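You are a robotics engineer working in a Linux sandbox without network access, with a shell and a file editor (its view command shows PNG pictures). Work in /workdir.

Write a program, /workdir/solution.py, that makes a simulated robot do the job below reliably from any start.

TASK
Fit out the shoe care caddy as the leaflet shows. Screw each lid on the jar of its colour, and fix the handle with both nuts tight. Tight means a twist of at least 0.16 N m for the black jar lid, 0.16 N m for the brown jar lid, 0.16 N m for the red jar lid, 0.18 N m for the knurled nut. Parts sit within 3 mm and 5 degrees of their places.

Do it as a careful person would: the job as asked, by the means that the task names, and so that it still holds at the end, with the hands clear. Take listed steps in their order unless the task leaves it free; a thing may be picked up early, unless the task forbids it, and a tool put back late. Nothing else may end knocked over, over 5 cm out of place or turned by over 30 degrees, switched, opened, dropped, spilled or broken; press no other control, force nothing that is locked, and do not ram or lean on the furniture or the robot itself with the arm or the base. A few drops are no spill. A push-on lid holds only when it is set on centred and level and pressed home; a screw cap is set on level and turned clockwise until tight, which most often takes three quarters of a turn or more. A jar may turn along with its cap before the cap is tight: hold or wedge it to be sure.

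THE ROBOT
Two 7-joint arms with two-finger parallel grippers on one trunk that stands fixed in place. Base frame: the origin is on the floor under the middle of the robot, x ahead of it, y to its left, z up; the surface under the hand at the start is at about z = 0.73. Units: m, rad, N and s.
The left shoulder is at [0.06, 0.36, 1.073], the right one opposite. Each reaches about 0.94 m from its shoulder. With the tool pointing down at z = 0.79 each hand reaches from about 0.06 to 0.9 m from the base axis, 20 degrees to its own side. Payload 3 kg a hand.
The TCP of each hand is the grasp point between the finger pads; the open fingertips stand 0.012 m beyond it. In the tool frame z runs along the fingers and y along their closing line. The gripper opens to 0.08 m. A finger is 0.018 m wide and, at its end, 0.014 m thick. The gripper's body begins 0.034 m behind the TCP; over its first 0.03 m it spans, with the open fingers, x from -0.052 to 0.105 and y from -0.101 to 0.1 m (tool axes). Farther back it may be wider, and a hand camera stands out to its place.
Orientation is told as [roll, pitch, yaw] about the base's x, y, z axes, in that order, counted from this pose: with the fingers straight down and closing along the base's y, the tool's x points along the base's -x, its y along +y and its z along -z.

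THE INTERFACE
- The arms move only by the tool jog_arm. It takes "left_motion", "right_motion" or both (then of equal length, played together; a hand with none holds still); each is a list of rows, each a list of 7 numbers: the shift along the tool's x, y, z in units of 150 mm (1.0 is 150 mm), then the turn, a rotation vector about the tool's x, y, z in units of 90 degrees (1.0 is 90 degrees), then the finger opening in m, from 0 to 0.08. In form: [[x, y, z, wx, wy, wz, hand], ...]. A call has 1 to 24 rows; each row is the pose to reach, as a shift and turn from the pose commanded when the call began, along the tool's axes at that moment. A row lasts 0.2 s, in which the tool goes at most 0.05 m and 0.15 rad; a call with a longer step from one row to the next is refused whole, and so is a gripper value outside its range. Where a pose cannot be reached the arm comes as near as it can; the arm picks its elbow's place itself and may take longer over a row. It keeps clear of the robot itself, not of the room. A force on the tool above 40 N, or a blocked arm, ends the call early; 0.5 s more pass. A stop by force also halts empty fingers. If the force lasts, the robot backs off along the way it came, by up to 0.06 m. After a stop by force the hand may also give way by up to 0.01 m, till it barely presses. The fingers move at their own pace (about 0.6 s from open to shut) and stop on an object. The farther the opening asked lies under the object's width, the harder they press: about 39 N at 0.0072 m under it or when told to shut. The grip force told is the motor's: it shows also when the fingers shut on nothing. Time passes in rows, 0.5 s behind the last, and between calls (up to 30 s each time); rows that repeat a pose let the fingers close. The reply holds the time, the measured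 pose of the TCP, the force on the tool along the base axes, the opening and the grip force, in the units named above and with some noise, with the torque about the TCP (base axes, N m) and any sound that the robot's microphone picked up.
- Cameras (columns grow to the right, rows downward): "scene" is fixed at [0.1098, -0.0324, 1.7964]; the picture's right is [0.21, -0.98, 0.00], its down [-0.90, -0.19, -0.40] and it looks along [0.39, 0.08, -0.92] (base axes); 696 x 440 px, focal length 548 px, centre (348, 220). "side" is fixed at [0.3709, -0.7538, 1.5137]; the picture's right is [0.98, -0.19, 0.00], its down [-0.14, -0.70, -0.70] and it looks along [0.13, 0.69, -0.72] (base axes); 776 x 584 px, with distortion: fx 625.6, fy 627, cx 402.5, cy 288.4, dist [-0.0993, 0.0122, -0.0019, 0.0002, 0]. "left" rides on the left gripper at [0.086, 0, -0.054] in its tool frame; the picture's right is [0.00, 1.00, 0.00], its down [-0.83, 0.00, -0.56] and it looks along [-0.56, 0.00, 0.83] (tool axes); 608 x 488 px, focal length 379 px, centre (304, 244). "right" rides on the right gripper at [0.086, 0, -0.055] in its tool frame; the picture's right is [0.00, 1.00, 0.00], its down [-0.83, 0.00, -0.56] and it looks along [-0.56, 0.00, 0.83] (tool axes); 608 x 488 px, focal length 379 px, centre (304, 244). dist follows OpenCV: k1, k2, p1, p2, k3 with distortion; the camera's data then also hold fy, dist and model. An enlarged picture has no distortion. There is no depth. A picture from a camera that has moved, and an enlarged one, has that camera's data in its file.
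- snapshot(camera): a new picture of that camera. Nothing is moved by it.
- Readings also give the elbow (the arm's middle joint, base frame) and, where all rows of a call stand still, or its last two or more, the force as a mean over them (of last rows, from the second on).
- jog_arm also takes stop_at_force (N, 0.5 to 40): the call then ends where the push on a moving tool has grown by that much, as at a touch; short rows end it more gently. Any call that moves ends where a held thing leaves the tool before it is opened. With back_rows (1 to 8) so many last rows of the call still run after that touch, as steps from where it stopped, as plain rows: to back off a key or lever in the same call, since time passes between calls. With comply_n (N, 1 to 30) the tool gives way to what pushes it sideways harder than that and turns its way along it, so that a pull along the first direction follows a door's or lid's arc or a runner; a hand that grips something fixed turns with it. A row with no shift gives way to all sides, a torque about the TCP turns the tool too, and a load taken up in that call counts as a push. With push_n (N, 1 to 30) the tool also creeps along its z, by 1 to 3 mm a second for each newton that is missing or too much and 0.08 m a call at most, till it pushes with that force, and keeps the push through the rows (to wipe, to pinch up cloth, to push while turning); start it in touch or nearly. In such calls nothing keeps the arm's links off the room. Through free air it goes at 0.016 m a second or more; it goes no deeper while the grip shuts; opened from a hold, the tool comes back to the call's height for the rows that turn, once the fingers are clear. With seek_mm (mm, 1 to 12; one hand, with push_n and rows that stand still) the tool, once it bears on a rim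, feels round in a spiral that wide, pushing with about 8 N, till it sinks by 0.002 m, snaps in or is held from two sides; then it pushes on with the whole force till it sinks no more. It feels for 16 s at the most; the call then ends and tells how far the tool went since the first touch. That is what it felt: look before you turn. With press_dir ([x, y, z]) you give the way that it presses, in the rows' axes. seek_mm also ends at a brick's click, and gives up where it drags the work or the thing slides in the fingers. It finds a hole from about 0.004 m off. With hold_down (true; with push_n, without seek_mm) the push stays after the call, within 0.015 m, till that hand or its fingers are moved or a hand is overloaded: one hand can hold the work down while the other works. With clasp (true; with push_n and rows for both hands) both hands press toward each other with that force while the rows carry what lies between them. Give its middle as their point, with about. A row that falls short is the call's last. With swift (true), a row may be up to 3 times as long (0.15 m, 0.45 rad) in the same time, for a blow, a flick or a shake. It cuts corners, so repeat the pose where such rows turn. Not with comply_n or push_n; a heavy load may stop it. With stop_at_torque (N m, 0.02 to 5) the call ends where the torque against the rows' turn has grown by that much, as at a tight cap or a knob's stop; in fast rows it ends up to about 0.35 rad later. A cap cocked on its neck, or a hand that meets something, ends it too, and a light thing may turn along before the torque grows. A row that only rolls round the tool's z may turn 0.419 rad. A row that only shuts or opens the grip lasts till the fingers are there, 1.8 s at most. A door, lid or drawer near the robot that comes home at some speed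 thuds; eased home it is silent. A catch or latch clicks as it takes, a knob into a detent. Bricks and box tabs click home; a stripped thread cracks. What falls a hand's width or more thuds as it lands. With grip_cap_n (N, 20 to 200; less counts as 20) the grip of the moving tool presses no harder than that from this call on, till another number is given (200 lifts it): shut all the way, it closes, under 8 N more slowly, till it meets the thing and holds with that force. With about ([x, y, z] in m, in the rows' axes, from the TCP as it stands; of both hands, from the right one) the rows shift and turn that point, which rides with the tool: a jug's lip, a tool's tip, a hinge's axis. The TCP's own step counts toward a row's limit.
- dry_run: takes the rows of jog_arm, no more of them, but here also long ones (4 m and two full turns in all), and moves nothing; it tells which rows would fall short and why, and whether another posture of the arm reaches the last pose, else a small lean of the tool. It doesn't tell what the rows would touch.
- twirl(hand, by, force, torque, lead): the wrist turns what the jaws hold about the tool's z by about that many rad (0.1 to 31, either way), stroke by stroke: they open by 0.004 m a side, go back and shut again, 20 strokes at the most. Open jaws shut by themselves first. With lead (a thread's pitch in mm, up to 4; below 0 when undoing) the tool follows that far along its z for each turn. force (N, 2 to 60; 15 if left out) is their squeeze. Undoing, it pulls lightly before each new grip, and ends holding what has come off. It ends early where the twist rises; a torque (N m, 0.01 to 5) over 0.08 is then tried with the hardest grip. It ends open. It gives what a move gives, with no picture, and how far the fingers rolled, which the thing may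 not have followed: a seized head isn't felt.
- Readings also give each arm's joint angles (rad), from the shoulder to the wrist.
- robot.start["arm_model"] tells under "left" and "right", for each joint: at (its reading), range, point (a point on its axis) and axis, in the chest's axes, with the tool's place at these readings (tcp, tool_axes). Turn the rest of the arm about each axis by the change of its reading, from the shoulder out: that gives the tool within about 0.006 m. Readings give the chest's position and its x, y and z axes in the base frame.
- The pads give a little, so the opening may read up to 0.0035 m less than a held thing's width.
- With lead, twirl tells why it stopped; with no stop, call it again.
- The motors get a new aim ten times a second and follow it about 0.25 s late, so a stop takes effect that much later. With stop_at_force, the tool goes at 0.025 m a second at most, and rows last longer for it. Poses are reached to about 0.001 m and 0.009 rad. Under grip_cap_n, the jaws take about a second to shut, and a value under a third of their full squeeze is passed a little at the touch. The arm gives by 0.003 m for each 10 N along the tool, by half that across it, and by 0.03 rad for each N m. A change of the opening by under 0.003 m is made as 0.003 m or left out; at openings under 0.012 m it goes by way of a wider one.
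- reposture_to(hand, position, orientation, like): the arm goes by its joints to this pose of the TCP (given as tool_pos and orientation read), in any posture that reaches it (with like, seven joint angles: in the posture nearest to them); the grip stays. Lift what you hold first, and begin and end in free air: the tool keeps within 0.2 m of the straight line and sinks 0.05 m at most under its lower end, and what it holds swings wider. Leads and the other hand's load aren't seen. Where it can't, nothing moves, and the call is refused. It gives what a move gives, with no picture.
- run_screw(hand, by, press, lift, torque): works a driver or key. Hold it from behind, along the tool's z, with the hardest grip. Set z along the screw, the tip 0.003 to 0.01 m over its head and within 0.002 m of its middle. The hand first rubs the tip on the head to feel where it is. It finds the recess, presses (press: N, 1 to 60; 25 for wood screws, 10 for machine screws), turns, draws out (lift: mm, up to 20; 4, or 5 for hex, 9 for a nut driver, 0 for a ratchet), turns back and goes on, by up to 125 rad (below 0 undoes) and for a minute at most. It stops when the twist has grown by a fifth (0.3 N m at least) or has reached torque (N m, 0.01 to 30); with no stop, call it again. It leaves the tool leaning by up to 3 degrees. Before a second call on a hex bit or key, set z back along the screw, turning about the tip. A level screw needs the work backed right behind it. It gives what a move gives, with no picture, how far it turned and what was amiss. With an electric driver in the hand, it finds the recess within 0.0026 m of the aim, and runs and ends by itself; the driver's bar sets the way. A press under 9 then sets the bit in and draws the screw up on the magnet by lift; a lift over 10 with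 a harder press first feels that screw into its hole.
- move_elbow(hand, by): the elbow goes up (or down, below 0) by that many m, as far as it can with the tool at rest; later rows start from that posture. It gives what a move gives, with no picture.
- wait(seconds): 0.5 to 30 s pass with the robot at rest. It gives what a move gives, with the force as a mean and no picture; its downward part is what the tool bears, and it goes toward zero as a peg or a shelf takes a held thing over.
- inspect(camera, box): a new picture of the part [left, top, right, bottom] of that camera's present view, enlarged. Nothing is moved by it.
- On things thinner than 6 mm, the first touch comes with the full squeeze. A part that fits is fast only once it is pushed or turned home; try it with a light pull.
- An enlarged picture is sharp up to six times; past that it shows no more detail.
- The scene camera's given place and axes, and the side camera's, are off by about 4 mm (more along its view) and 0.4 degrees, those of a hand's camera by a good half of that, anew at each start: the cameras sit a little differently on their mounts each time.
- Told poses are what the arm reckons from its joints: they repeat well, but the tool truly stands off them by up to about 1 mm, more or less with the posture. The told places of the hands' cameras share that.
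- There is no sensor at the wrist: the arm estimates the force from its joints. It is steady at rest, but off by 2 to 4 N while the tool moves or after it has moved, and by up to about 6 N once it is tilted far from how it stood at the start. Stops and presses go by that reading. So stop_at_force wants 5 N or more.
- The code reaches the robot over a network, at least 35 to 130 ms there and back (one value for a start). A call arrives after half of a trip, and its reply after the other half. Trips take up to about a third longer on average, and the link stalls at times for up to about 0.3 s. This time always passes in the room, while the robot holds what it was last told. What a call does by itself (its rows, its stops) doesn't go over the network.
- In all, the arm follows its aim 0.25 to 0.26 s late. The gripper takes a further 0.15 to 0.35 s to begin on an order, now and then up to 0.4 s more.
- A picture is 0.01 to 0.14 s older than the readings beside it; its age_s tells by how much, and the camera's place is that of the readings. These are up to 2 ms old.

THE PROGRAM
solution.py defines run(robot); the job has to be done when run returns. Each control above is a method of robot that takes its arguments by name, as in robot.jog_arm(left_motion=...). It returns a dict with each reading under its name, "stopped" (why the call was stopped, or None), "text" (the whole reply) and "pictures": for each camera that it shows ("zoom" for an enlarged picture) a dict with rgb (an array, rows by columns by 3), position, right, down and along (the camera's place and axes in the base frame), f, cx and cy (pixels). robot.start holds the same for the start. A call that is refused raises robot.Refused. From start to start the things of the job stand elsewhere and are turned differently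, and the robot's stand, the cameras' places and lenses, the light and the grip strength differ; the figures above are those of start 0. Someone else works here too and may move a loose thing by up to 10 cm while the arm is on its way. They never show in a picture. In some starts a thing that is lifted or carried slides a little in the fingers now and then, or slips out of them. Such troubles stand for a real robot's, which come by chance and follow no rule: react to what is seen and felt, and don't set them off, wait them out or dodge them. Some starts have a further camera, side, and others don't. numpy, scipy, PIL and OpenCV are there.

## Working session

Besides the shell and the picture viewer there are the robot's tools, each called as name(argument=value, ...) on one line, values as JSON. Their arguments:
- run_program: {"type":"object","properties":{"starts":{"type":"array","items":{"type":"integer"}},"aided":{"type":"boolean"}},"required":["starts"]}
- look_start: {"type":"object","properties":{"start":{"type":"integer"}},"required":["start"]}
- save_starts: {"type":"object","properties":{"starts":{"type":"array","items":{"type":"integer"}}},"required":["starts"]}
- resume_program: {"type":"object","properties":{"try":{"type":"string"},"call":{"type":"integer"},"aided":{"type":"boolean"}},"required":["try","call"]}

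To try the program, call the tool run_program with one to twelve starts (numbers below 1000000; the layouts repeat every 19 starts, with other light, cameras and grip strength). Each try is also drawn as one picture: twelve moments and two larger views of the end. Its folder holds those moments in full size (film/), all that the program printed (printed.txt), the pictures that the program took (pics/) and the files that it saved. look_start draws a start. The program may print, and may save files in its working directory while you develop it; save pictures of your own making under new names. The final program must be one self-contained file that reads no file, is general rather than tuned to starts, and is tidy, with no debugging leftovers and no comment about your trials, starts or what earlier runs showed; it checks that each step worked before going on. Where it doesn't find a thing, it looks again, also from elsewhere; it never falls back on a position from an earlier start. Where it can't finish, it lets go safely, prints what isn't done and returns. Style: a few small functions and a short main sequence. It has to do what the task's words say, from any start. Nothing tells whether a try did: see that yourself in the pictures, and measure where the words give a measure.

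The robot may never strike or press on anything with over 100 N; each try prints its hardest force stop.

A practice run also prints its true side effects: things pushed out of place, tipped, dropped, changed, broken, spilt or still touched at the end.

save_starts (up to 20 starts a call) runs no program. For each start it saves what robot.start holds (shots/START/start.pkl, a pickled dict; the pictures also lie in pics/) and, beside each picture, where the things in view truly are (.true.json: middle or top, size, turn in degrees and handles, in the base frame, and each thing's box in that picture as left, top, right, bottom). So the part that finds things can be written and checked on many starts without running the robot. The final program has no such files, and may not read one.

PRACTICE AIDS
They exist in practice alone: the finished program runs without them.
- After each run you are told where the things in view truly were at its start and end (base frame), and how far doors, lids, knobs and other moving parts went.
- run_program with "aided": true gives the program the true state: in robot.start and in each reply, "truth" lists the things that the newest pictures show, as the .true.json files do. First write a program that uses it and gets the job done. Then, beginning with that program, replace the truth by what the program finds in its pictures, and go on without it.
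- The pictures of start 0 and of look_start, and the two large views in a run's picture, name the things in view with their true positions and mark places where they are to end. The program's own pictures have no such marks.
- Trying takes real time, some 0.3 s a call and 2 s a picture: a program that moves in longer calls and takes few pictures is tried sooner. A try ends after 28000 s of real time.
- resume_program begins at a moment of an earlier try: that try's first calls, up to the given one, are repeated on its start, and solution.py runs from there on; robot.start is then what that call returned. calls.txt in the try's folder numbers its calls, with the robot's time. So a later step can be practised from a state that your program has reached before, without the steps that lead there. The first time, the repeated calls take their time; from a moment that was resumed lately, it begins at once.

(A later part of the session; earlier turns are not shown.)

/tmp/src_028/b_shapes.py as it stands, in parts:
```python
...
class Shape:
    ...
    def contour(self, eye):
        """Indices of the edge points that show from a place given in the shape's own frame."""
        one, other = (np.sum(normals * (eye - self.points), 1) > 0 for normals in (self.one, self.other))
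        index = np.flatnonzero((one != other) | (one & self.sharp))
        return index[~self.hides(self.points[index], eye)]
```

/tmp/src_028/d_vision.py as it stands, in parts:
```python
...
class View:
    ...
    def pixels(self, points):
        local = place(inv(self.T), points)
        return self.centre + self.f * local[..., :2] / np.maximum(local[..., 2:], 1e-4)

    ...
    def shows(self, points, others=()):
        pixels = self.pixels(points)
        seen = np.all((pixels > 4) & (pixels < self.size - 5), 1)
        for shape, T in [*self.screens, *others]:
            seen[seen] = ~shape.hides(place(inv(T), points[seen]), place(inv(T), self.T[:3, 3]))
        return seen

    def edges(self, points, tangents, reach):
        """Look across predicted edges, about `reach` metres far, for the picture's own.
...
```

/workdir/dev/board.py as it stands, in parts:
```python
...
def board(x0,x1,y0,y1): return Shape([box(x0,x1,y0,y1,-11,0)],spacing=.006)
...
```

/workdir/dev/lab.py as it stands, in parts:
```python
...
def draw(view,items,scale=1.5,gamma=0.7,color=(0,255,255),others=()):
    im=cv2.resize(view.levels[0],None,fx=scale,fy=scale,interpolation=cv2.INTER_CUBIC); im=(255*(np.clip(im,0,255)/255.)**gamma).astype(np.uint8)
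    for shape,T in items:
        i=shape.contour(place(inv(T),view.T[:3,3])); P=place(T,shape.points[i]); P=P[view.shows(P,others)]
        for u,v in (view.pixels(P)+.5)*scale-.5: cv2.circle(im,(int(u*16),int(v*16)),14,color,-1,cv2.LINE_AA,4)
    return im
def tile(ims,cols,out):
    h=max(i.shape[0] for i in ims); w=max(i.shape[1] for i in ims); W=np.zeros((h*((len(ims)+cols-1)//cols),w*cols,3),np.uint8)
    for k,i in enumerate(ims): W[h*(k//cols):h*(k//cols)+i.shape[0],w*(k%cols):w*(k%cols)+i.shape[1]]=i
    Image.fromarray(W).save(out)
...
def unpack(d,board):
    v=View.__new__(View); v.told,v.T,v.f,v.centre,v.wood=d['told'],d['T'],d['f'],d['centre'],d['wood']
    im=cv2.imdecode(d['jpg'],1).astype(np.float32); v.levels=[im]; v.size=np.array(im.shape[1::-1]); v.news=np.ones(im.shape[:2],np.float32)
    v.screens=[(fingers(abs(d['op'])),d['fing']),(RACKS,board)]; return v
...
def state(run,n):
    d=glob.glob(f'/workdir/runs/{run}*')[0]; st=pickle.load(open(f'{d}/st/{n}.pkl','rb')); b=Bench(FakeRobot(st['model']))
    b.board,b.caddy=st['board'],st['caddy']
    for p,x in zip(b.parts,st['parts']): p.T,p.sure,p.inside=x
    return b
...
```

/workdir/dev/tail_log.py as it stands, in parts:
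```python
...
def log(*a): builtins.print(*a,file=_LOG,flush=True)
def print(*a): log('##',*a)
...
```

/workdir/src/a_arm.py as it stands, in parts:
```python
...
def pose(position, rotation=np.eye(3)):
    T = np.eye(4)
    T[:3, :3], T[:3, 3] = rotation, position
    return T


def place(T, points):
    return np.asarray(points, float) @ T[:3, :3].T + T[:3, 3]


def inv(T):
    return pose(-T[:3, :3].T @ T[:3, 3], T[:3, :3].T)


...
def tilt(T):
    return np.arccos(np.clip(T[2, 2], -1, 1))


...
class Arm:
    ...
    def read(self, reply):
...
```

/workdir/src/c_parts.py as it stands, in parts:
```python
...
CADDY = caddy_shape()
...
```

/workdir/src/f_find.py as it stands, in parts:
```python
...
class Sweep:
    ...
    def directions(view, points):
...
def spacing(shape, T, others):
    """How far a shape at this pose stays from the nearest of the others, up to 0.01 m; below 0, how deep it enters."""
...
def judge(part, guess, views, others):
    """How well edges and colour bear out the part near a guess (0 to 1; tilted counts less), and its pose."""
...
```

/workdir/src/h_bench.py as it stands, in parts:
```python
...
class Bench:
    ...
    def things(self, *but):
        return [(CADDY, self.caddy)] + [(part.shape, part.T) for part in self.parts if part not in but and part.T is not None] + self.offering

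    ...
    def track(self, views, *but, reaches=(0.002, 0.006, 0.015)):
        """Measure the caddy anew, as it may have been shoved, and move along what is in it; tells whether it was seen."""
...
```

run_program(starts=[76,77], aided=true)

```text
start 76: the program ran to its end; ended at 1839 s after 1193 calls; force stops 0; side effects: caddy jar red broken; spilled 60 ml or g; something was spilt; picture: runs/031_start76/film.png
truly, at the start (base frame, m): long divider middle [0.441, -0.009, 0.763], turned -90.0 degrees; short divider middle [0.473, -0.214, 0.763], turned -90.0 degrees; short divider middle [0.473, -0.256, 0.763], turned -90.0 degrees; short divider middle [0.473, -0.298, 0.763], turned -90.0 degrees; black cream jar middle [0.621, 0.393, 0.763], turned 10.0 degrees; black cream dauber middle [0.388, -0.234, 0.789], turned -90.0 degrees; brown cream jar middle [0.527, 0.347, 0.766], turned -124.0 degrees; brown cream dauber middle [0.388, -0.289, 0.789], turned -90.0 degrees; red cream jar middle [0.375, 0.398, 0.762], turned -29.0 degrees; red cream dauber middle [0.388, -0.344, 0.789], turned -90.0 degrees; dauber block middle [0.558, -0.254, 0.763], turned -90.0 degrees; shine sponge middle [0.724, -0.301, 0.754], turned 131.0 degrees; horsehair brush middle [0.591, -0.391, 0.763], turned -175.0 degrees; caddy handle middle [0.385, -0.009, 0.748], turned -90.0 degrees; black jar lid middle [0.655, 0.239, 0.748], turned -113.0 degrees; brown jar lid middle [0.538, 0.236, 0.748], turned -90.0 degrees
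truly, at the end (base frame, m): long divider middle [0.574, -0.007, 0.771], turned -91.0 degrees; short divider middle [0.543, 0.062, 0.771], turned -91.0 degrees; short divider middle [0.493, -0.204, 0.754], turned -180.0 degrees; short divider middle [0.544, -0.067, 0.751], turned 12.0 degrees; black cream jar middle [0.544, 0.092, 0.774], turned -30.0 degrees; black cream dauber middle [0.636, 0.146, 0.786], turned 147.0 degrees; brown cream jar middle [0.612, 0.1, 0.795], turned -124.0 degrees; brown cream dauber middle [0.563, -0.091, 0.762], turned 179.0 degrees; red cream jar middle [-8.601, 2.769, -59.989], turned 170.0 degrees; red cream dauber middle [0.52, -0.177, 0.774], turned -150.0 degrees; dauber block middle [0.589, 0.064, 0.82], turned -55.0 degrees; shine sponge middle [0.534, 0.016, 0.802], turned -175.0 degrees; horsehair brush middle [0.608, -0.059, 0.771], turned -93.0 degrees; caddy handle middle [0.444, 0.004, 0.76], turned -86.0 degrees; black jar lid middle [0.534, 0.103, 0.799], turned -131.0 degrees; brown jar lid middle [0.56, 0.176, 0.756], turned -99.0 degrees
1582s; the caddy is not where it was | long divider: 0.3/0.3 | short divider: 0.9/0.2 | DROP short divider at [ -64. -190.   92.] | DROP short divider at [-31. -99. 150.] | found [ 56. 401.  23.] z[-0.   0.4  0.9] err 1 | the black jar is not where it should be | found [ 90. 492.  15.] z[0. 0. 1.] err 2 | black jar: 1.0/0.0 | DROP brown jar at [-13.  89. 176.] | DROP red jar at [-30. 174. 191.] | DROP black lid at [-26. 105. 141.] | the brown lid is not where it should be | found [-18. 256.   8.] z[-0.  0.  1.] err 1 | DROP brown lid at [ -8. 190. 168.] | DROP red lid at [-34.  31. 114.] | DROP sponge at [ -11. -112.  183.] | DROP brush at [ 38. -52. 110.] | DROP dauber block at [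 37.  86. 142.] | DROP black dauber at [ 47. 120. 140.] | DROP brown dauber at [ -17. -125.  208.] | DROP red dauber at [ -24. -195.  198.] | DROP handle at [-121.   13.   70.] | stand right 0.025 | the nut is not where it should be | found [-224.  308.    0.] z[-0.8 -0.1  0.6] err 9999 | stand left 0.025 | DROP nut at [-31. -99. 152.]

start 77: the program ran to its end; ended at 1588 s after 1172 calls; force stops 1, the hardest at 40 N; side effects: none; picture: runs/031_start77/film.png
truly, at the start (base frame, m): long divider middle [0.441, -0.059, 0.763], turned -90.0 degrees; short divider middle [0.473, -0.264, 0.763], turned -90.0 degrees; short divider middle [0.473, -0.306, 0.763], turned -90.0 degrees; short divider middle [0.473, -0.348, 0.763], turned -90.0 degrees; black cream jar middle [0.63, 0.348, 0.761], turned -96.0 degrees; black cream dauber middle [0.388, -0.284, 0.789], turned -90.0 degrees; brown cream jar middle [0.538, 0.286, 0.766], turned -90.0 degrees; brown cream dauber middle [0.388, -0.339, 0.789], turned -90.0 degrees; red cream jar middle [0.436, 0.271, 0.766], turned -80.0 degrees; red cream dauber middle [0.388, -0.394, 0.789], turned -90.0 degrees; dauber block middle [0.558, -0.304, 0.763], turned -90.0 degrees; shine sponge middle [0.701, -0.067, 0.76], turned 63.0 degrees; horsehair brush middle [0.573, -0.411, 0.763], turned 0.0 degrees; caddy handle middle [0.385, -0.059, 0.748], turned -90.0 degrees; black jar lid middle [0.667, 0.205, 0.748], turned -173.0 degrees; brown jar lid middle [0.528, 0.159, 0.748], turned -105.0 degrees
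truly, at the end (base frame, m): long divider middle [0.575, -0.055, 0.762], turned -74.0 degrees; short divider middle [0.545, -0.114, 0.751], turned 99.0 degrees; short divider middle [0.621, -0.157, 0.763], turned -169.0 degrees; short divider middle [-0.042, -0.178, 0.048], turned 46.0 degrees; black cream jar middle [0.585, 0.194, 0.768], turned -87.0 degrees; black cream dauber middle [0.543, -0.125, 0.76], turned -6.0 degrees; brown cream jar middle [0.418, 0.11, 0.768], turned 38.0 degrees; brown cream dauber middle [0.688, -0.089, 0.74], turned -1.0 degrees; red cream jar middle [0.471, 0.127, 0.768], turned -66.0 degrees; red cream dauber middle [0.604, -0.287, 0.75], turned -94.0 degrees; dauber block middle [0.591, -0.324, 0.788], turned 124.0 degrees; shine sponge middle [0.614, -0.053, 0.78], turned 0.0 degrees; horsehair brush middle [0.723, -0.049, 0.752], turned 104.0 degrees; caddy handle middle [0.484, -0.052, 0.754], turned -97.0 degrees; black jar lid middle [0.626, 0.137, 0.748], turned 178.0 degrees; brown jar lid middle [0.532, 0.151, 0.748], turned -115.0 degrees
1117s; DROP long divider at [  2.  -1. 168.] | DROP short divider at [-41. -82. 100.] | DROP short divider at [ -42. -101.  161.] | DROP short divider at [ -39. -140.  182.] | the fingers met something on their way to the black jar | found [115. 443.  14.] z[ 0. -0.  1.] err 0 | DROP black jar at [ 74. 259.  88.] | DROP brown jar at [ -8. 145. 185.] | DROP red jar at [-51. 205. 177.] | DROP black lid at [ 59. 195. 154.] | the fingers met something on their way to the brown lid | found [-36. 219.   8.] z[-0.  0.  1.] err 2 | DROP brown lid at [-35. 210. 129.] | the red lid is not where it should be | found [-138.  233.    8.] z[0. 0. 1.] err 105 | DROP red lid at [-104.  183.  116.] | DROP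 sponge at [  8. -84. 153.] | DROP brush at [ 36. -47. 173.] | DROP dauber block at [  15. -193.  182.] | DROP black dauber at [-21. -47. 113.] | DROP brown dauber at [ 34.  47. 113.] | DROP red dauber at [ -19. -186.  206.] | DROP handle at [-66.  13. 114.] | DROP nut at [-126.  203.  104.] | found [-224.  376.    1.] z[-0.8 -0.   0.6] err 9999 | it found no way there; nothing moved | it found no way there; nothing moved | it found no way there; nothing moved | it found no way there; nothing moved | it found no way there; nothing moved | it found no way there; nothing moved | it found no way there; nothing moved | it found no way there; nothing moved | it found no way there; nothing moved | it found no way there; nothing moved | it found no way there; nothing moved | it found no way there; nothing moved | it found no way there; nothing moved | it found no way there; nothing moved | it found no way there; nothing moved
```

```bash
cd /workdir; cp -r src /tmp/src_029; cat > dev/new_find.py <<'E'
def strokes(image):
    """How strong an edge runs through each pixel, for eight directions."""
    image = np.log(np.maximum(image, 0) + 15)
    dx, dy = cv2.Sobel(image, -1, 1, 0), cv2.Sobel(image, -1, 0, 1)
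    a, b = np.einsum("ijk,ijk->ij", dy - dx, dy + dx), -2 * np.einsum("ijk,ijk->ij", dx, dy)
    power, direction = np.sqrt(np.hypot(a, b)), np.round(np.arctan2(b, a) * 4 / np.pi) % 8
    return np.array([power * (direction == k) for k in range(8)])


def blend(maps, size):
    """Let each direction's map reach to its neighbours, in the picture and in direction."""
    maps = np.maximum(maps, np.maximum(np.roll(maps, 1, 0), np.roll(maps, -1, 0)))
    return np.array([cv2.dilate(one, np.ones((size, size))) for one in maps])


def news(view, former, things, ground):
    """For eight directions, how many pixels it is to the nearest edge that neither the former view nor a known thing accounts for."""
    now = strokes(view.levels[0])
    old = np.zeros_like(now)
    if former:
        corners = place(ground, [[-0.1, -0.1, 0], [0.1, -0.1, 0], [0.1, 0.1, 0], [-0.1, 0.1, 0]])
        corners = place(view.T, np.array([[-1, -1, 3], [1, -1, 3], [1, 1, 3], [-1, 1, 3]]) * 0.12)
        warp = cv2.getPerspectiveTransform(*(np.float32(one.pixels(corners)) for one in (former, view)))
        old = strokes(cv2.warpPerspective(former.levels[0], warp, view.size.tolist(), borderMode=cv2.BORDER_REPLICATE))
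    known = np.zeros_like(now)
    for k, (shape, T) in enumerate(things + view.screens[:1]):
        index = shape.contour(place(inv(T), view.T[:3, 3]))
        index = index[view.shows(place(T, shape.points[index]), things[:k] + things[k + 1:])]
        for a, b in zip(*(view.pixels(place(T, shape.points[index] + way * shape.tangents[index])) for way in (-0.002, 0.002))):
            cv2.line(known[round(np.arctan2(*(b - a)[::-1]) * 8 / np.pi) % 8], a.round().astype(int).tolist(), b.round().astype(int).tolist(), 9)
    power = now.max(0)
    fresh = (now > 0.12 + 1.5 * blend(np.maximum(old, known), 5)) & (power > 0.8 * cv2.dilate(power, np.ones((3, 3))))
    for shape, T in view.screens[:1]:
        for solid in shape.solids:
            mask = cv2.fillConvexPoly(np.zeros(power.shape, np.uint8), cv2.convexHull(view.pixels(place(T, solid.corners)).round().astype(np.int32)), 1)
            fresh &= cv2.dilate(mask, np.ones((9, 9))) == 0
    count, labels, stats, _ = cv2.connectedComponentsWithStats(fresh.any(0).astype(np.uint8))
    fresh &= (stats[:, 4] > 8)[labels]
    return fresh
E
cd dev; cat > t_case.py <<'E'
from lab import *
def cases():
    out=[]
    for run in ('031_start76','031_start77'):
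        out+=[(run,n) for n in sorted(int(f.split('_')[-1][:-4]) for f in glob.glob(f'/workdir/runs/{run}/st/case_*.pkl'))]
    return out
def load(run,n):
    b=state(run,n); k,sets,truth=pickle.load(open(f'/workdir/runs/{run}/st/case_{n}.pkl','rb')); p=b.parts[k]
    old=[unpack(v,b.board) for f,_ in sets for v in f]; new=[unpack(v,b.board) for _,f in sets for v in f]
    w=p.name.split(); t=[t for t in truth if t['name'].endswith(w[-1]) and (len(w)<2 or w[0] in t['name'])]
    return b,p,old,new,t
E
cat > /tmp/t.py <<'E'
from t_case import *
exec(open('/workdir/dev/new_find.py').read())
C=cases(); print(len(C)); ims=[]
for i in (0,1,2,7,17,18):
    b,p,old,new,t=load(*C[i]); print(C[i],p.name,len(new),[(x['centre'],x['tilt']) for x in t])
    t0=time.time(); v=new[1]; f=news(v,old[1],b.things(p),b.board); im=draw(v,[],1); im[f.any(0)]=(255,0,255); ims.append(cv2.resize(im,None,fx=.85,fy=.85,interpolation=cv2.INTER_AREA)); print(time.time()-t0,err if 0 else (v.T-old[1].T)[:3,3]*1000)
tile(ims,3,'/tmp/p.png')
E
PYTHONPATH=.:$PYTHONPATH python3 /tmp/t.py
```

```text
33
('031_start76', 206) short divider 10 [([0.544, 0.062, 0.771], 0), ([0.492, -0.204, 0.754], 88), ([0.473, -0.298, 0.763], 0)]
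0.18657374382019043 [-0.4663  0.7967 -0.768 ]
('031_start76', 256) short divider 10 [([0.544, 0.062, 0.771], 0), ([0.492, -0.204, 0.754], 88), ([0.544, -0.069, 0.751], 90)]
0.13395309448242188 [ 0.1017 -1.4975 -0.5042]
('031_start76', 372) brown jar 10 [([0.612, 0.096, 0.795], 49)]
0.11063289642333984 [ 0.8554 -2.6528 -1.9289]
('031_start76', 647) sponge 10 [([0.538, -0.115, 0.794], 89)]
0.10070157051086426 [-0.7019 -0.6981  0.299 ]
('031_start77', 221) short divider 10 [([0.535, -0.124, 0.766], 70), ([0.604, -0.159, 0.764], 115), ([0.473, -0.348, 0.763], 0)]
0.11115813255310059 [ 0.3044  0.0943 -0.0006]
('031_start77', 269) short divider 10 [([0.535, -0.124, 0.766], 70), ([0.604, -0.159, 0.764], 115), ([-0.042, -0.178, 0.048], 90)]
0.09760069847106934 [-0.4979  1.1022  0.3932]
```

View /tmp/p.png

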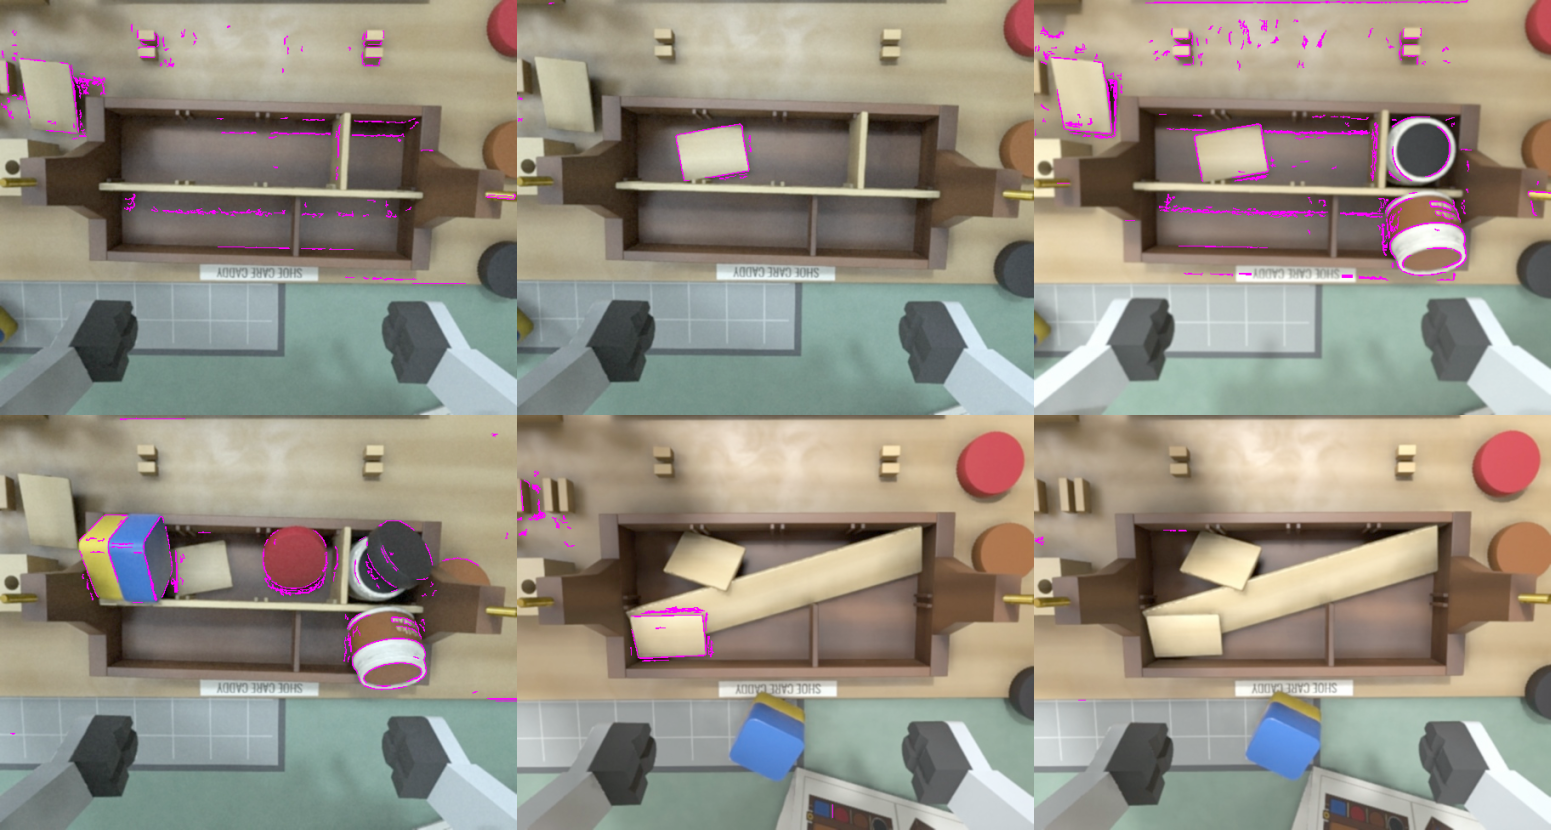

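```bash
cd /workdir/dev; python3 - <<'E'
s=open('new_find.py').read()
s=s.replace("def news(view, former, things, ground):","def news(view, former, things):").replace("        corners = place(ground, [[-0.1, -0.1, 0], [0.1, -0.1, 0], [0.1, 0.1, 0], [-0.1, 0.1, 0]])\n","")
s=s.replace("& (power > 0.8 * cv2.dilate(power, np.ones((3, 3))))","& (power > 0.8 * cv2.dilate(power, np.ones((3, 3))))\n    fresh &= power > 1.5 * cv2.GaussianBlur(power, (0, 0), 3)")
s=s.replace("    return fresh\n","    return np.array([cv2.distanceTransform(1 - one, cv2.DIST_L2, 3) for one in blend(fresh.astype(np.uint8), 1)]).clip(0, 99)\n")
s+='''

def agreement(shape, R, middles, views, maps, blur, index):
    """For many poses at once, how much of the shape's outline lies within about `blur` metres of new edges."""
    total = 0
    for view, distances in zip(views, maps):
        M, origin = np.float32(view.T[:3, :3].T @ R), np.float32(place(inv(view.T), middles))[:, :, None]
        points, tangents, one, other = (M @ np.float32(vectors[index].T) for vectors in (shape.points - shape.middle, shape.tangents, shape.one, shape.other))
        points += origin
        one, other = np.sum(one * points, 1) < 0, np.sum(other * points, 1) < 0
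        rays = points[:, :2] / points[:, 2:]
        along = tangents[:, :2] - rays * tangents[:, 2:]
        x, y = (np.clip(view.centre[k] + 0.5 + view.f * rays[:, k], 0, view.size[k] - 1).astype(int) for k in (0, 1))
        away = distances[np.round(np.arctan2(along[:, 1], along[:, 0]) * (8 / np.pi)).astype(int) % 8, y, x]
        weight = ((one != other) + 0.5 * (one & other & shape.sharp[index])) * np.hypot(along[:, 0], along[:, 1])
        total += np.sum(weight * np.maximum(1 - away * points[:, 2] / (view.f * blur), 0), 1) / np.sum(weight, 1)
    return total / len(views)


def hunt(shape, views, maps, floor):
    """Poses of every kind that put a shape on the new edges, best first: many random ones, each bettered by trial."""
    random, seeds = np.random.default_rng(0), []
    for view, distances in zip(views, maps):
        pixels = np.argwhere(distances.min(0) == 0)[:, ::-1]
        rays = np.c_[(pixels - view.centre) / view.f, np.ones(len(pixels))] @ view.T[:3, :3].T
        seeds += [view.T[:3, 3] + rays * (floor + random.uniform(-0.011, 0.11, (len(rays), 1)) - view.T[2, 3]) / rays[:, 2:] for _ in range(4)]
    seeds = np.vstack(seeds)
    if len(seeds) < 100:
        return []
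    near = sum(np.exp(-distances.min(0)[tuple(np.clip(view.pixels(seeds).round(), 0, view.size - 1).astype(int).T[::-1])] / 2) for view, distances in zip(views, maps))
    seeds = seeds[np.argsort(-near)[:2000]]
    R = Rotation.random(12000, random).as_matrix()
    middles = random.choice(seeds, len(R)) - np.einsum("nij,nj->ni", R, random.choice(shape.points - shape.middle, len(R)))
    for count, blur, rounds in STAGES:
        index = np.linspace(0, len(shape.points) - 1, int(np.clip(0.4 / blur, 0, len(shape.points)))).astype(int)
        scores = agreement(shape, R, middles, views, maps, blur, index)
        keep = np.argsort(-scores)[:count]
        R, middles, scores = R[keep], middles[keep], scores[keep]
        for _ in range(rounds):
            size = blur * random.uniform(0.1, 0.7, (count, 1))
            swings = size * random.normal(size=(count, 3)) / np.maximum(np.hypot(*np.roll([shape.high - shape.middle] * 2, 0, 0)) * 0 + ARM(shape), 0.01)
            tried = R @ Rotation.from_rotvec(swings).as_matrix(), middles + size * random.normal(size=(count, 3)) * 0.7
            trial = agreement(shape, *tried, views, maps, blur, index)
            better = trial > scores
            R[better], middles[better], scores[better] = tried[0][better], tried[1][better], trial[better]
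    return [(scores[k], pose(middles[k] - R[k] @ shape.middle, R[k])) for k in np.argsort(-scores)]

def ARM(shape):
    half = shape.high - shape.middle
    return np.sqrt(half @ half - half ** 2)
STAGES=((1500, 0.012, 12), (500, 0.006, 30), (150, 0.003, 60))
'''
open('new_find.py','w').write(s)
E
cat > /tmp/t.py <<'E'
from t_case import *
exec(open('/workdir/dev/new_find.py').read())
C=cases()
for i in map(int,sys.argv[1:]):
    b,p,old,new,t=load(*C[i]); t0=time.time()
    maps=[news(v,o,b.things(p)) for v,o in zip(new,old)]; t1=time.time()
    G=hunt(p.shape,new,maps,b.board[2,3]); t2=time.time()
    d=lambda T: min([np.linalg.norm(place(T,p.shape.middle)-x['centre']) for x in t]+[.999])*1000
    kept=[]
    for s,T in G:
        if all(np.linalg.norm(place(T,p.shape.middle)-place(S,p.shape.middle))>.004 for _,S in kept): kept.append((s,T))
    J=[(s,d(T),*judge(p,T,new,b.things(p))) for s,T in kept[:6]]
    print(i,p.name,f'{t1-t0:.0f}+{t2-t1:.0f}s',' '.join(f'{s:.2f}/{e:.0f}>{j:.2f}/{d(T):.0f}' for s,e,j,T in J),flush=True)
E
export PYTHONPATH=.:$PYTHONPATH OMP_NUM_THREADS=1 OPENBLAS_NUM_THREADS=1; python3 /tmp/t.py $(seq 0 15) > /tmp/a.txt 2>&1 & python3 /tmp/t.py $(seq 16 32) > /tmp/b.txt 2>&1; wait; cat /tmp/a.txt /tmp/b.txt
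```

```text
0 short divider 2+2s 0.50/1>0.71/1 0.37/4>0.71/1 0.32/5>0.71/1 0.31/12>0.44/12 0.30/10>0.51/3 0.27/13>0.44/13
1 short divider 2+2s 0.59/2>0.79/0 0.45/3>0.79/0 0.42/6>0.79/0 0.33/7>0.79/0 0.31/16>0.46/15 0.30/13>0.79/0
2 brown jar 1+2s 0.36/3>0.47/2 0.35/2>0.43/3 0.29/7>0.52/2 0.29/6>0.00/9 0.28/7>0.00/5 0.28/9>0.00/9
3 red jar 1+2s 0.29/999>0.00/999 0.27/999>0.00/999 0.26/999>0.00/999 0.25/999>0.00/999 0.25/999>0.00/999 0.25/999>0.00/999
4 black lid 1+2s 0.28/2>0.00/1 0.19/4>0.00/1 0.18/7>0.00/8 0.17/201>0.36/204 0.16/7>0.00/1 0.16/6>0.00/1
5 brown lid 1+2s 0.34/1>0.00/3 0.32/4>0.00/1 0.28/8>0.00/1 0.26/12>0.49/10 0.25/5>0.00/3
6 red lid 1+2s 0.38/999>0.66/999 0.30/999>0.00/999 0.29/999>0.36/999 0.27/999>0.36/999
7 sponge 1+2s 0.39/2>0.00/2 0.25/6>0.00/2 0.23/4>0.00/2 0.22/12>0.00/2 0.21/8>0.00/2 0.21/25>0.00/26
8 brush 1+2s 0.23/393>0.28/395 0.23/389>0.26/386 0.23/365>0.25/364 0.23/30>0.44/36 0.22/43>0.47/44 0.22/381>0.26/379
9 dauber block 1+2s 0.40/1>0.59/2 0.25/6>0.43/1 0.22/8>0.54/1 0.21/4>0.44/3 0.21/8>0.53/2 0.20/13>0.00/10
10 black dauber 1+2s 0.31/2>0.49/2 0.30/10>0.44/8 0.28/6>0.44/8 0.28/15>0.41/15 0.26/10>0.50/2 0.26/8>0.41/8
11 brown dauber 1+2s 0.43/1>0.00/1 0.38/13>0.54/13 0.37/7>0.58/7 0.36/25>0.00/23 0.36/3>0.00/1 0.34/16>0.00/17
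12 red dauber 1+2s 0.42/1>0.68/1 0.37/5>0.57/6 0.36/7>0.00/7 0.33/9>0.57/6 0.31/4>0.67/1 0.29/14>0.49/13
<string>:55: RuntimeWarning: invalid value encountered in divide
<string>:50: RuntimeWarning: divide by zero encountered in divide
<string>:54: RuntimeWarning: invalid value encountered in multiply
13 handle 1+2s 0.56/228>-0.03/228 0.56/184>-0.03/184 0.56/172>-0.03/172 0.56/169>-0.03/169 0.56/173>-0.03/173 0.56/176>-0.03/176
14 nut 1+2s 0.27/999>0.55/999 0.26/999>0.39/999 0.25/999>0.41/999 0.25/999>0.36/999 0.24/999>0.41/999 0.24/999>0.00/999
15 long divider 1+2s 0.41/196>0.24/204 0.41/232>-0.03/232 0.40/8>0.75/1 0.39/37>0.00/32 0.39/4>0.82/1 0.38/43>0.00/38
16 short divider 2+2s 0.54/1>0.76/1 0.38/5>0.76/1 0.36/4>0.77/1 0.31/64>0.50/68 0.31/12>0.77/1 0.30/9>0.77/1
17 short divider 2+2s 0.54/2>0.74/1 0.40/4>0.74/1 0.39/6>0.74/1 0.37/5>0.74/1 0.37/6>0.73/1 0.31/8>0.74/1
18 short divider 1+2s 1.22/458>-0.03/458 1.20/457>-0.03/457 1.20/472>-0.03/472 1.11/447>-0.03/447 1.10/445>-0.03/445 1.09/470>-0.03/470
19 black jar 1+2s 0.29/4>0.69/2 0.26/4>0.54/3 0.26/5>0.40/6 0.24/8>0.36/6 0.23/11>0.41/7 0.23/4>0.35/5
20 brown jar 1+2s 0.38/2>0.00/1 0.38/7>0.00/3 0.35/4>0.00/2 0.32/6>0.00/4 0.31/5>0.00/3 0.30/7>0.00/3
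21 red jar 1+2s 0.42/1>0.00/2 0.33/4>0.00/3 0.31/10>0.00/8 0.30/6>0.00/2 0.30/6>0.00/1 0.30/7>0.00/6
22 black lid 1+2s 0.46/2>0.75/2 0.39/5>0.75/2 0.35/6>0.63/4 0.31/7>0.47/8
23 brown lid 1+2s 0.31/1>0.67/2 0.27/5>0.50/6 0.24/9>0.47/8
24 red lid 1+2s 0.31/999>0.55/999 0.31/999>0.58/999 0.31/999>0.54/999 0.30/999>0.62/999 0.29/999>0.52/999 0.27/999>0.57/999
25 sponge 1+2s 0.45/2>0.71/1 0.35/5>0.71/1 0.30/22>0.23/25 0.29/4>0.64/1 0.28/25>0.49/24 0.27/6>0.71/1
26 brush 1+2s 0.23/12>0.45/8 0.22/14>0.42/12 0.22/19>0.44/10 0.21/14>0.44/11 0.21/25>0.57/20 0.21/15>0.51/16
27 dauber block 1+2s 0.35/2>0.82/2 0.27/3>0.82/2 0.23/6>0.82/2 0.23/4>0.82/2 0.23/128>0.21/129 0.22/7>0.74/2
28 black dauber 1+2s 0.57/2>0.70/2 0.48/8>0.58/8 0.47/4>0.71/2 0.46/24>0.55/24 0.45/15>0.00/16 0.45/7>0.69/2
29 brown dauber 1+2s 0.34/150>0.52/151 0.32/150>0.46/151 0.31/143>0.47/144 0.31/144>0.47/144 0.31/144>0.46/144 0.30/152>0.45/152
30 red dauber 1+2s 0.31/219>0.53/216 0.30/214>0.53/216 0.28/192>0.39/192 0.27/194>0.43/194 0.27/182>0.40/182 0.27/242>0.41/241
<string>:55: RuntimeWarning: invalid value encountered in divide
31 handle 1+2s 0.63/225>-0.03/225 0.59/297>-0.03/297 0.57/226>-0.03/226 0.57/256>-0.03/256 0.57/193>-0.03/193 0.56/190>-0.03/190
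32 nut 1+2s 0.30/999>0.38/999 0.30/999>0.00/999 0.30/999>0.41/999 0.29/999>0.39/999 0.29/999>0.00/999 0.29/999>0.00/999
```

```bash
cd /workdir/dev; cat > /tmp/t.py <<'E'
from t_case import *
exec(open('/workdir/dev/new_find.py').read())
C=cases(); ims=[]
for i in map(int,sys.argv[1:]):
    b,p,old,new,t=load(*C[i]); c0=b.caddy; ok=b.track(new[:5],p)
    maps=[news(v,o,b.things(p)) for v,o in zip(new,old)]
    G=hunt(p.shape,new,maps,b.board[2,3]); T=judge(p,G[0][1],new,b.things(p))[1]
    m=np.array(t[0]['centre']) if t else place(T,p.shape.middle)
    print(i,p.name,ok,((b.caddy-c0)[:3,3]*1000).round(1),[x['tilt'] for x in t],np.degrees(tilt(T)).round(),[(q.name,round(spacing(p.shape,T,[(q.shape,q.T)])*1000,1)) for q in b.parts if q is not p and q.T is not None and spacing(p.shape,T,[(q.shape,q.T)])<0],spacing(p.shape,T,[(CADDY,b.caddy)]))
    vs=sorted([v for v in new if v.shows(m[None])[0]],key=lambda v:np.linalg.norm(v.T[:3,3]-m))[:2]
    for v in vs:
        u=v.pixels(m); im=np.pad(draw(v,[(p.shape,T)],1.5),((130,130),(130,130),(0,0))); x,y=(u*1.5).astype(int); ims.append(im[y:y+260,x:x+260].copy()); cv2.putText(ims[-1],str(i),(3,18),0,.6,(255,255,0),2)
tile(ims,6,'/tmp/p.png')
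E
export PYTHONPATH=.:$PYTHONPATH;  python3 /tmp/t.py 2 4 5 6 7 8 20 22 23 26 14 32
```

```text
2 brown jar True [ 0.  -0.2 -0.6] [49] 55.0 [] -0.0009654067325102558
4 black lid True [-0.1 -0.1 -0.5] [37] 38.0 [('black jar', np.float64(-6.9))] -6.3851044045167e-05
5 brown lid True [-0.1 -0.2 -0.5] [18] 162.0 [('nut', np.float64(-4.4))] 0.005169681316274544
6 red lid True [ 0.1 -0.1 -0.5] [] 36.0 [] 0.0003466079037784259
7 sponge True [ 1.   0.1 -1.2] [89] 89.0 [('long divider', np.float64(-0.5))] -0.0014361525437343002
8 brush True [ 1.1  0.1 -0.9] [0] 151.0 [] -0.004343409565670496
20 brown jar True [0.1 0.  0.2] [90] 90.0 [('red lid', np.float64(-9.3))] 0.01
22 black lid True [ 0.1 -0.1  0.2] [0] 176.0 [] 0.01
23 brown lid True [ 0.2 -0.   0.2] [0] 176.0 [] 0.01
26 brush True [-0.3 -0.8 -0.1] [180] 135.0 [] 0.01
14 nut True [ 1.   0.  -1.1] [] 89.0 [] -0.0004818237629082584
32 nut True [13.2  3.5  0.1] [] 93.0 [] 0.01
```

View /tmp/p.png

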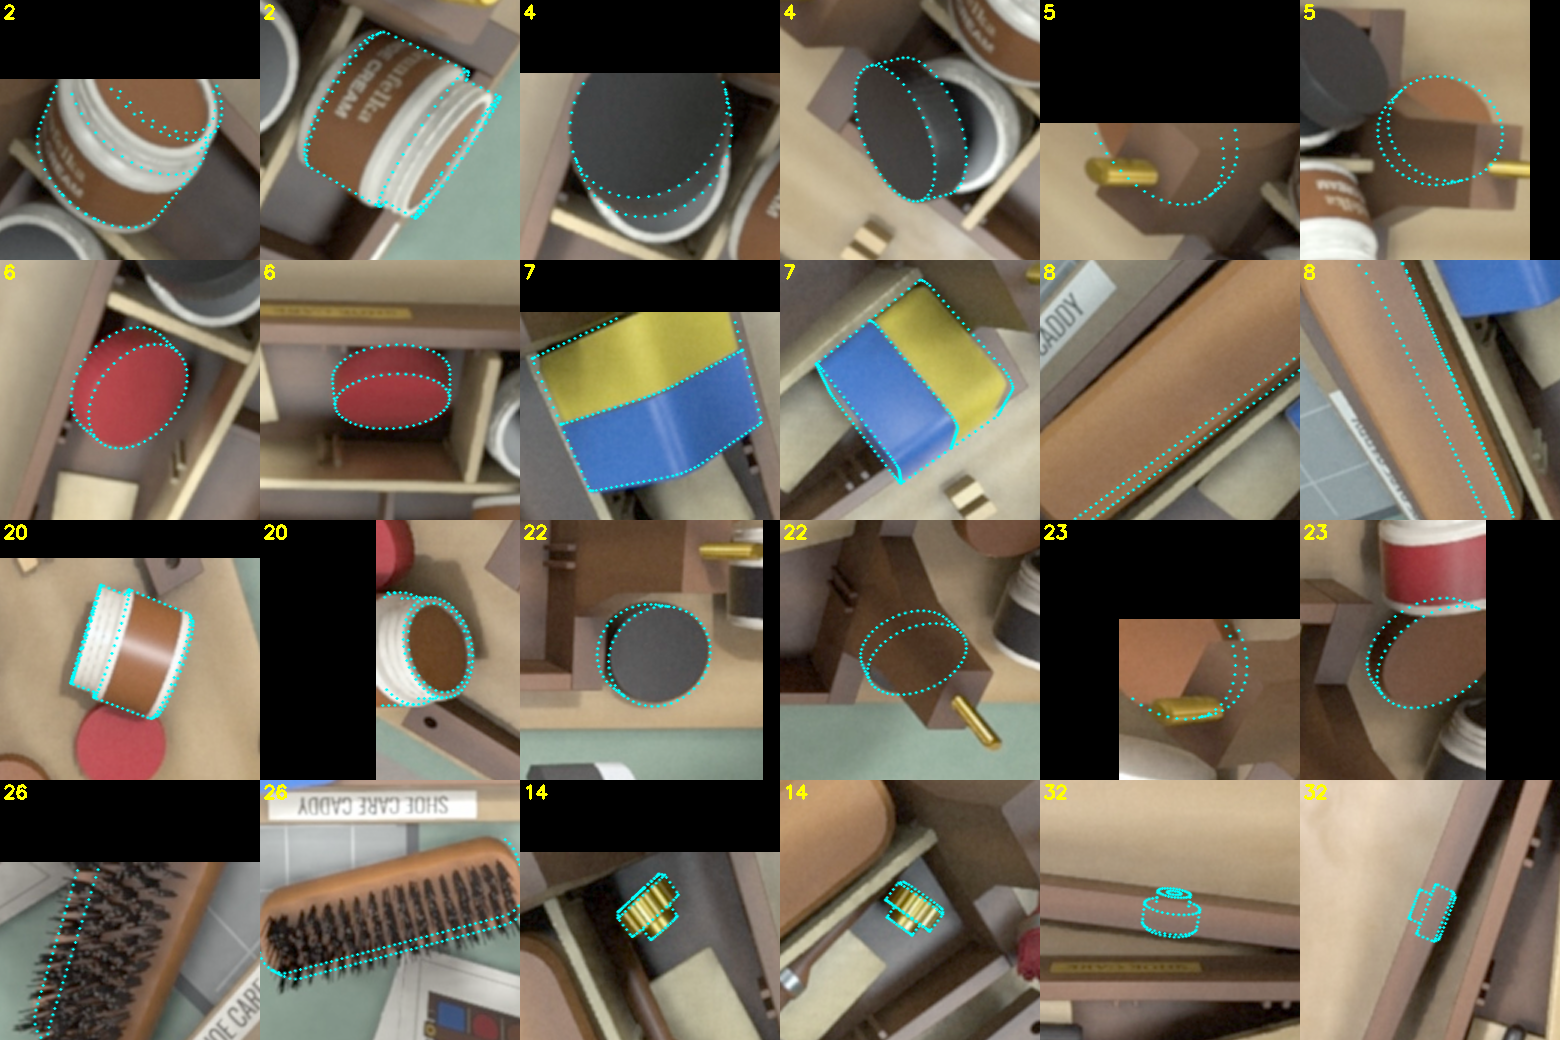

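```bash
cd /workdir; grep -n -B14 -m1 "REFUSED" runs/031_start77/log.txt | cut -c1-200; grep -A12 -m1 "REFUSED" runs/031_start77/log.txt | cut -c1-200|tail -12; echo; grep -B12 -A3 -m1 "caddy is not where" runs/031_start76/log.txt | cut -c1-170; echo; grep -B12 -m1 "met something on their way to the black jar" runs/031_start77/log.txt | cut -c1-190; grep -B3 -A2 "40 N\|above" runs/031_start77/log.txt | cut -c1-200 | head -12
```

```text
1245- #1070 jog_a l t=1485 [351.9 316.5 949.7] [ 0.  -0.  -1.2] F [-1  1  0] op=79.9  
1246- #1071 look left
1247- #1072 repos l t=1487 [382.  293.  969.9] [ 0.   0.1 -2.4] F [-1  3  0] op=79.9  
1248- #1073 jog_a l t=1488 [381.2 294.8 949.4] [-0.   0.1 -2.4] F [-1  2  0] op=79.9  
1249- #1074 look left
1250-  locate nut ways=1 0.53 [-225.  376.   -0.] [0.02 0.03 1.  ] 4s
1251-  locate nut ways=9 0.80 [-224.  376.    1.] [-0.76 -0.05  0.65] 1s
1252-   truth []
1253-## found [-224.  376.    1.] z[-0.8 -0.   0.6] err 9999
1254-== nut right insert cost=6.1 hold=0.00 w=0.025 take [ -234.   374.     6.  1279.     8. -2760.] put [   1. -143.  156.   -0.   -2. -517.] 1s
1255- #1075 jog_a l t=1494 [380.8 294.7 970. ] [-0.   0.1 -2.4] F [-1  1 -1] op=79.9  
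1256- #1076 repos l t=1498 [ 419.7  340.  1250.5] [-0. -0.  0.] F [ 0  1 -1] op=79.9  
1257- #1077 jog_a l t=1499 [ 420.9  339.9 1249.2] [-0. -0.  0.] F [ 0  1 -1] op=79.9  
1258- #1078 jog_a r t=1500 [ 330.9 -659.7 1120.6] [ 0. -0.  0.] F [-1  2 -1] op=38.5  
1259:  REFUSED reposture_to it found no way there; nothing moved
 #1080 repos r t=1503 [ 520.1 -119.7 1050.3] [ 0. -0. -0.] F [-2  1  0] op=38.5  
  REFUSED reposture_to it found no way there; nothing moved
## it found no way there; nothing moved
 #1082 jog_a r t=1505 [ 520.1 -120.  1050.1] [ 0. -0. -0.] F [-2  1  0] op=38.5  
 #1083 jog_a l t=1506 [ 420.7  339.  1249.1] [-0. -0.  0.] F [0 1 0] op=79.9  
== nut right insert cost=6.4 hold=0.00 w=0.025 take [-234.  374.    6.    6. -867.  103.] put [   1. -143.  156.   -0.   -2. -517.] 1s
 #1084 jog_a r t=1508 [ 520.1 -120.  1050.1] [ 0. -0. -0.] F [-2  1  0] op=38.5  
  REFUSED reposture_to it found no way there; nothing moved
 #1086 repos r t=1509 [ 520.1 -120.  1050.1] [ 0. -0. -0.] F [-2  1  0] op=38.5  
  REFUSED reposture_to it found no way there; nothing moved
## it found no way there; nothing moved
 #1088 jog_a r t=1510 [ 520.1 -120.  1050.1] [ 0. -0. -0.] F [-2  1  0] op=38.5  

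 #87 jog_a l t=141 [572.5  -9.6 829.5] [-0.   -0.   -1.57] F [2 2 0] op=4.6  
 #88 jog_a l t=142 [571.2  -9.4 830.3] [-0.   -0.   -1.57] F [ 1  0 -1] op=4.6  
 #89 jog_a l t=144 [571.5  -9.2 816.5] [ 0.   -0.01 -1.58] F [ 1  1 -1] op=4.6 {'stop_at_force': 10} stopped in row 5 (left hand): the force on the tool changed by as muc
 #90 jog_a l t=161 [575.2  -7.  815.7] [ 0.   -0.01 -1.6 ] F [-2  2  7] op=4.6 {'push_n': 10, 'seek_mm': 3} 
 #91 jog_a l t=162 [574.7  -7.2 815.8] [ 0.   -0.   -1.59] F [3 1 0] op=4.6  
 #92 jog_a l t=163 [574.   -7.7 830.7] [ 0.   -0.   -1.59] F [ 2 -1 -6] op=4.6  
 #93 look left
   fit LONG n=1 r=2 share=0.80 [-0.2  0.  -0.1 -1.2 -0.7 -1.2]
   fit LONG n=1 r=6 share=0.88 [ -1.3   0.   -2.9  -3.6 -43.8  -0. ]
   fit CADDY n=1 r=2 share=0.24 [ 1.6  0.6 -0.1 -0.2 -0.3 -5.1]
   fit CADDY n=1 r=6 share=0.33 [  2.9  -2.5   0.2   0.3  -0.3 -17.9]
   fit CADDY n=1 r=15 share=0.23 [  0.7  -4.    0.1   0.    0.  -90.5]
## the caddy is not where it was
 #94 jog_a r t=164 [ 329.9 -659.4 1120.4] [-0.01  0.    0.  ] F [ 0  0 -1] op=80.0  
 #95 jog_a l t=166 [574.4  -8.3 832.7] [ 0.   -0.   -1.59] F [ 2 -3  1] op=4.6  
 #96 jog_a l t=170 [443.8  -9.3 843.9] [-0.02  0.03 -1.58] F [ 3 -1  0] op=4.6  

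 #273 repos r t=404 [ 330.4 -660.4 1120.2] [ 0. -0.  0.] F [1 1 0] op=79.9  
 #274 jog_a r t=405 [ 330.  -659.9 1119.9] [ 0. -0.  0.] F [1 1 0] op=79.9  
 #275 jog_a l t=406 [ 420.4  339.3 1250. ] [-0.  0.  0.] F [ 1 -1  0] op=62.9  
 #276 repos l t=409 [638.  368.9 970.8] [-0.11 -0.06 -1.04] F [-1  0 -1] op=62.9  
 #277 jog_a l t=410 [635.9 369.  908.8] [-0.11 -0.05 -1.04] F [ 0  1 -1] op=62.9  
 #278 look left
 #279 jog_a l t=411 [631.5 363.  849.8] [-0.11 -0.04 -1.04] F [0 1 0] op=62.9  
 #280 look left
   fit JAR n=2 r=6 share=0.50 [  0.9   0.5  -0.   -0.2   0.  -49.2]
   fit JAR n=2 r=6 share=0.56 [  0.5  -1.6  -0.3 -40.3  21.7 -14.9]
 #281 jog_a l t=412 [631.5 360.6 815.6] [-0.12 -0.06 -1.09] F [0 1 0] op=62.9  
 #282 jog_a l t=414 [629.5 358.1 797.2] [-0.11 -0.05 -1.08] F [0 1 0] op=62.9 {'stop_at_force': 8} stopped in row 1 (left hand): the force on the tool changed by as much as was asked; the co
## the fingers met something on their way to the black jar
 #504 look left
   fit LID n=2 r=6 share=0.82 [  2.8   0.8  -0.   -0.3  -0.3 -22.3]
   fit LID n=2 r=6 share=0.85 [  3.2   0.3  -0.9 -10.6 -11.6 -10.8]
 #505 jog_a l t=717 [528.6 157.3 808.9] [ 0.02 -0.   -0.83] F [-2  1  1] op=69.2  stopped in row 1 (left hand): the force on the tool passed its limit at 40 N (the readings are from after the 
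 #506 jog_a l t=718 [528.4 157.4 808.9] [ 0.02 -0.   -0.83] F [0 1 0] op=69.2 {'stop_at_force': 8} stopped in row 1 (left hand): the force on the tool changed by as much as was asked; the commanded po
## the fingers met something on their way to the brown lid
```

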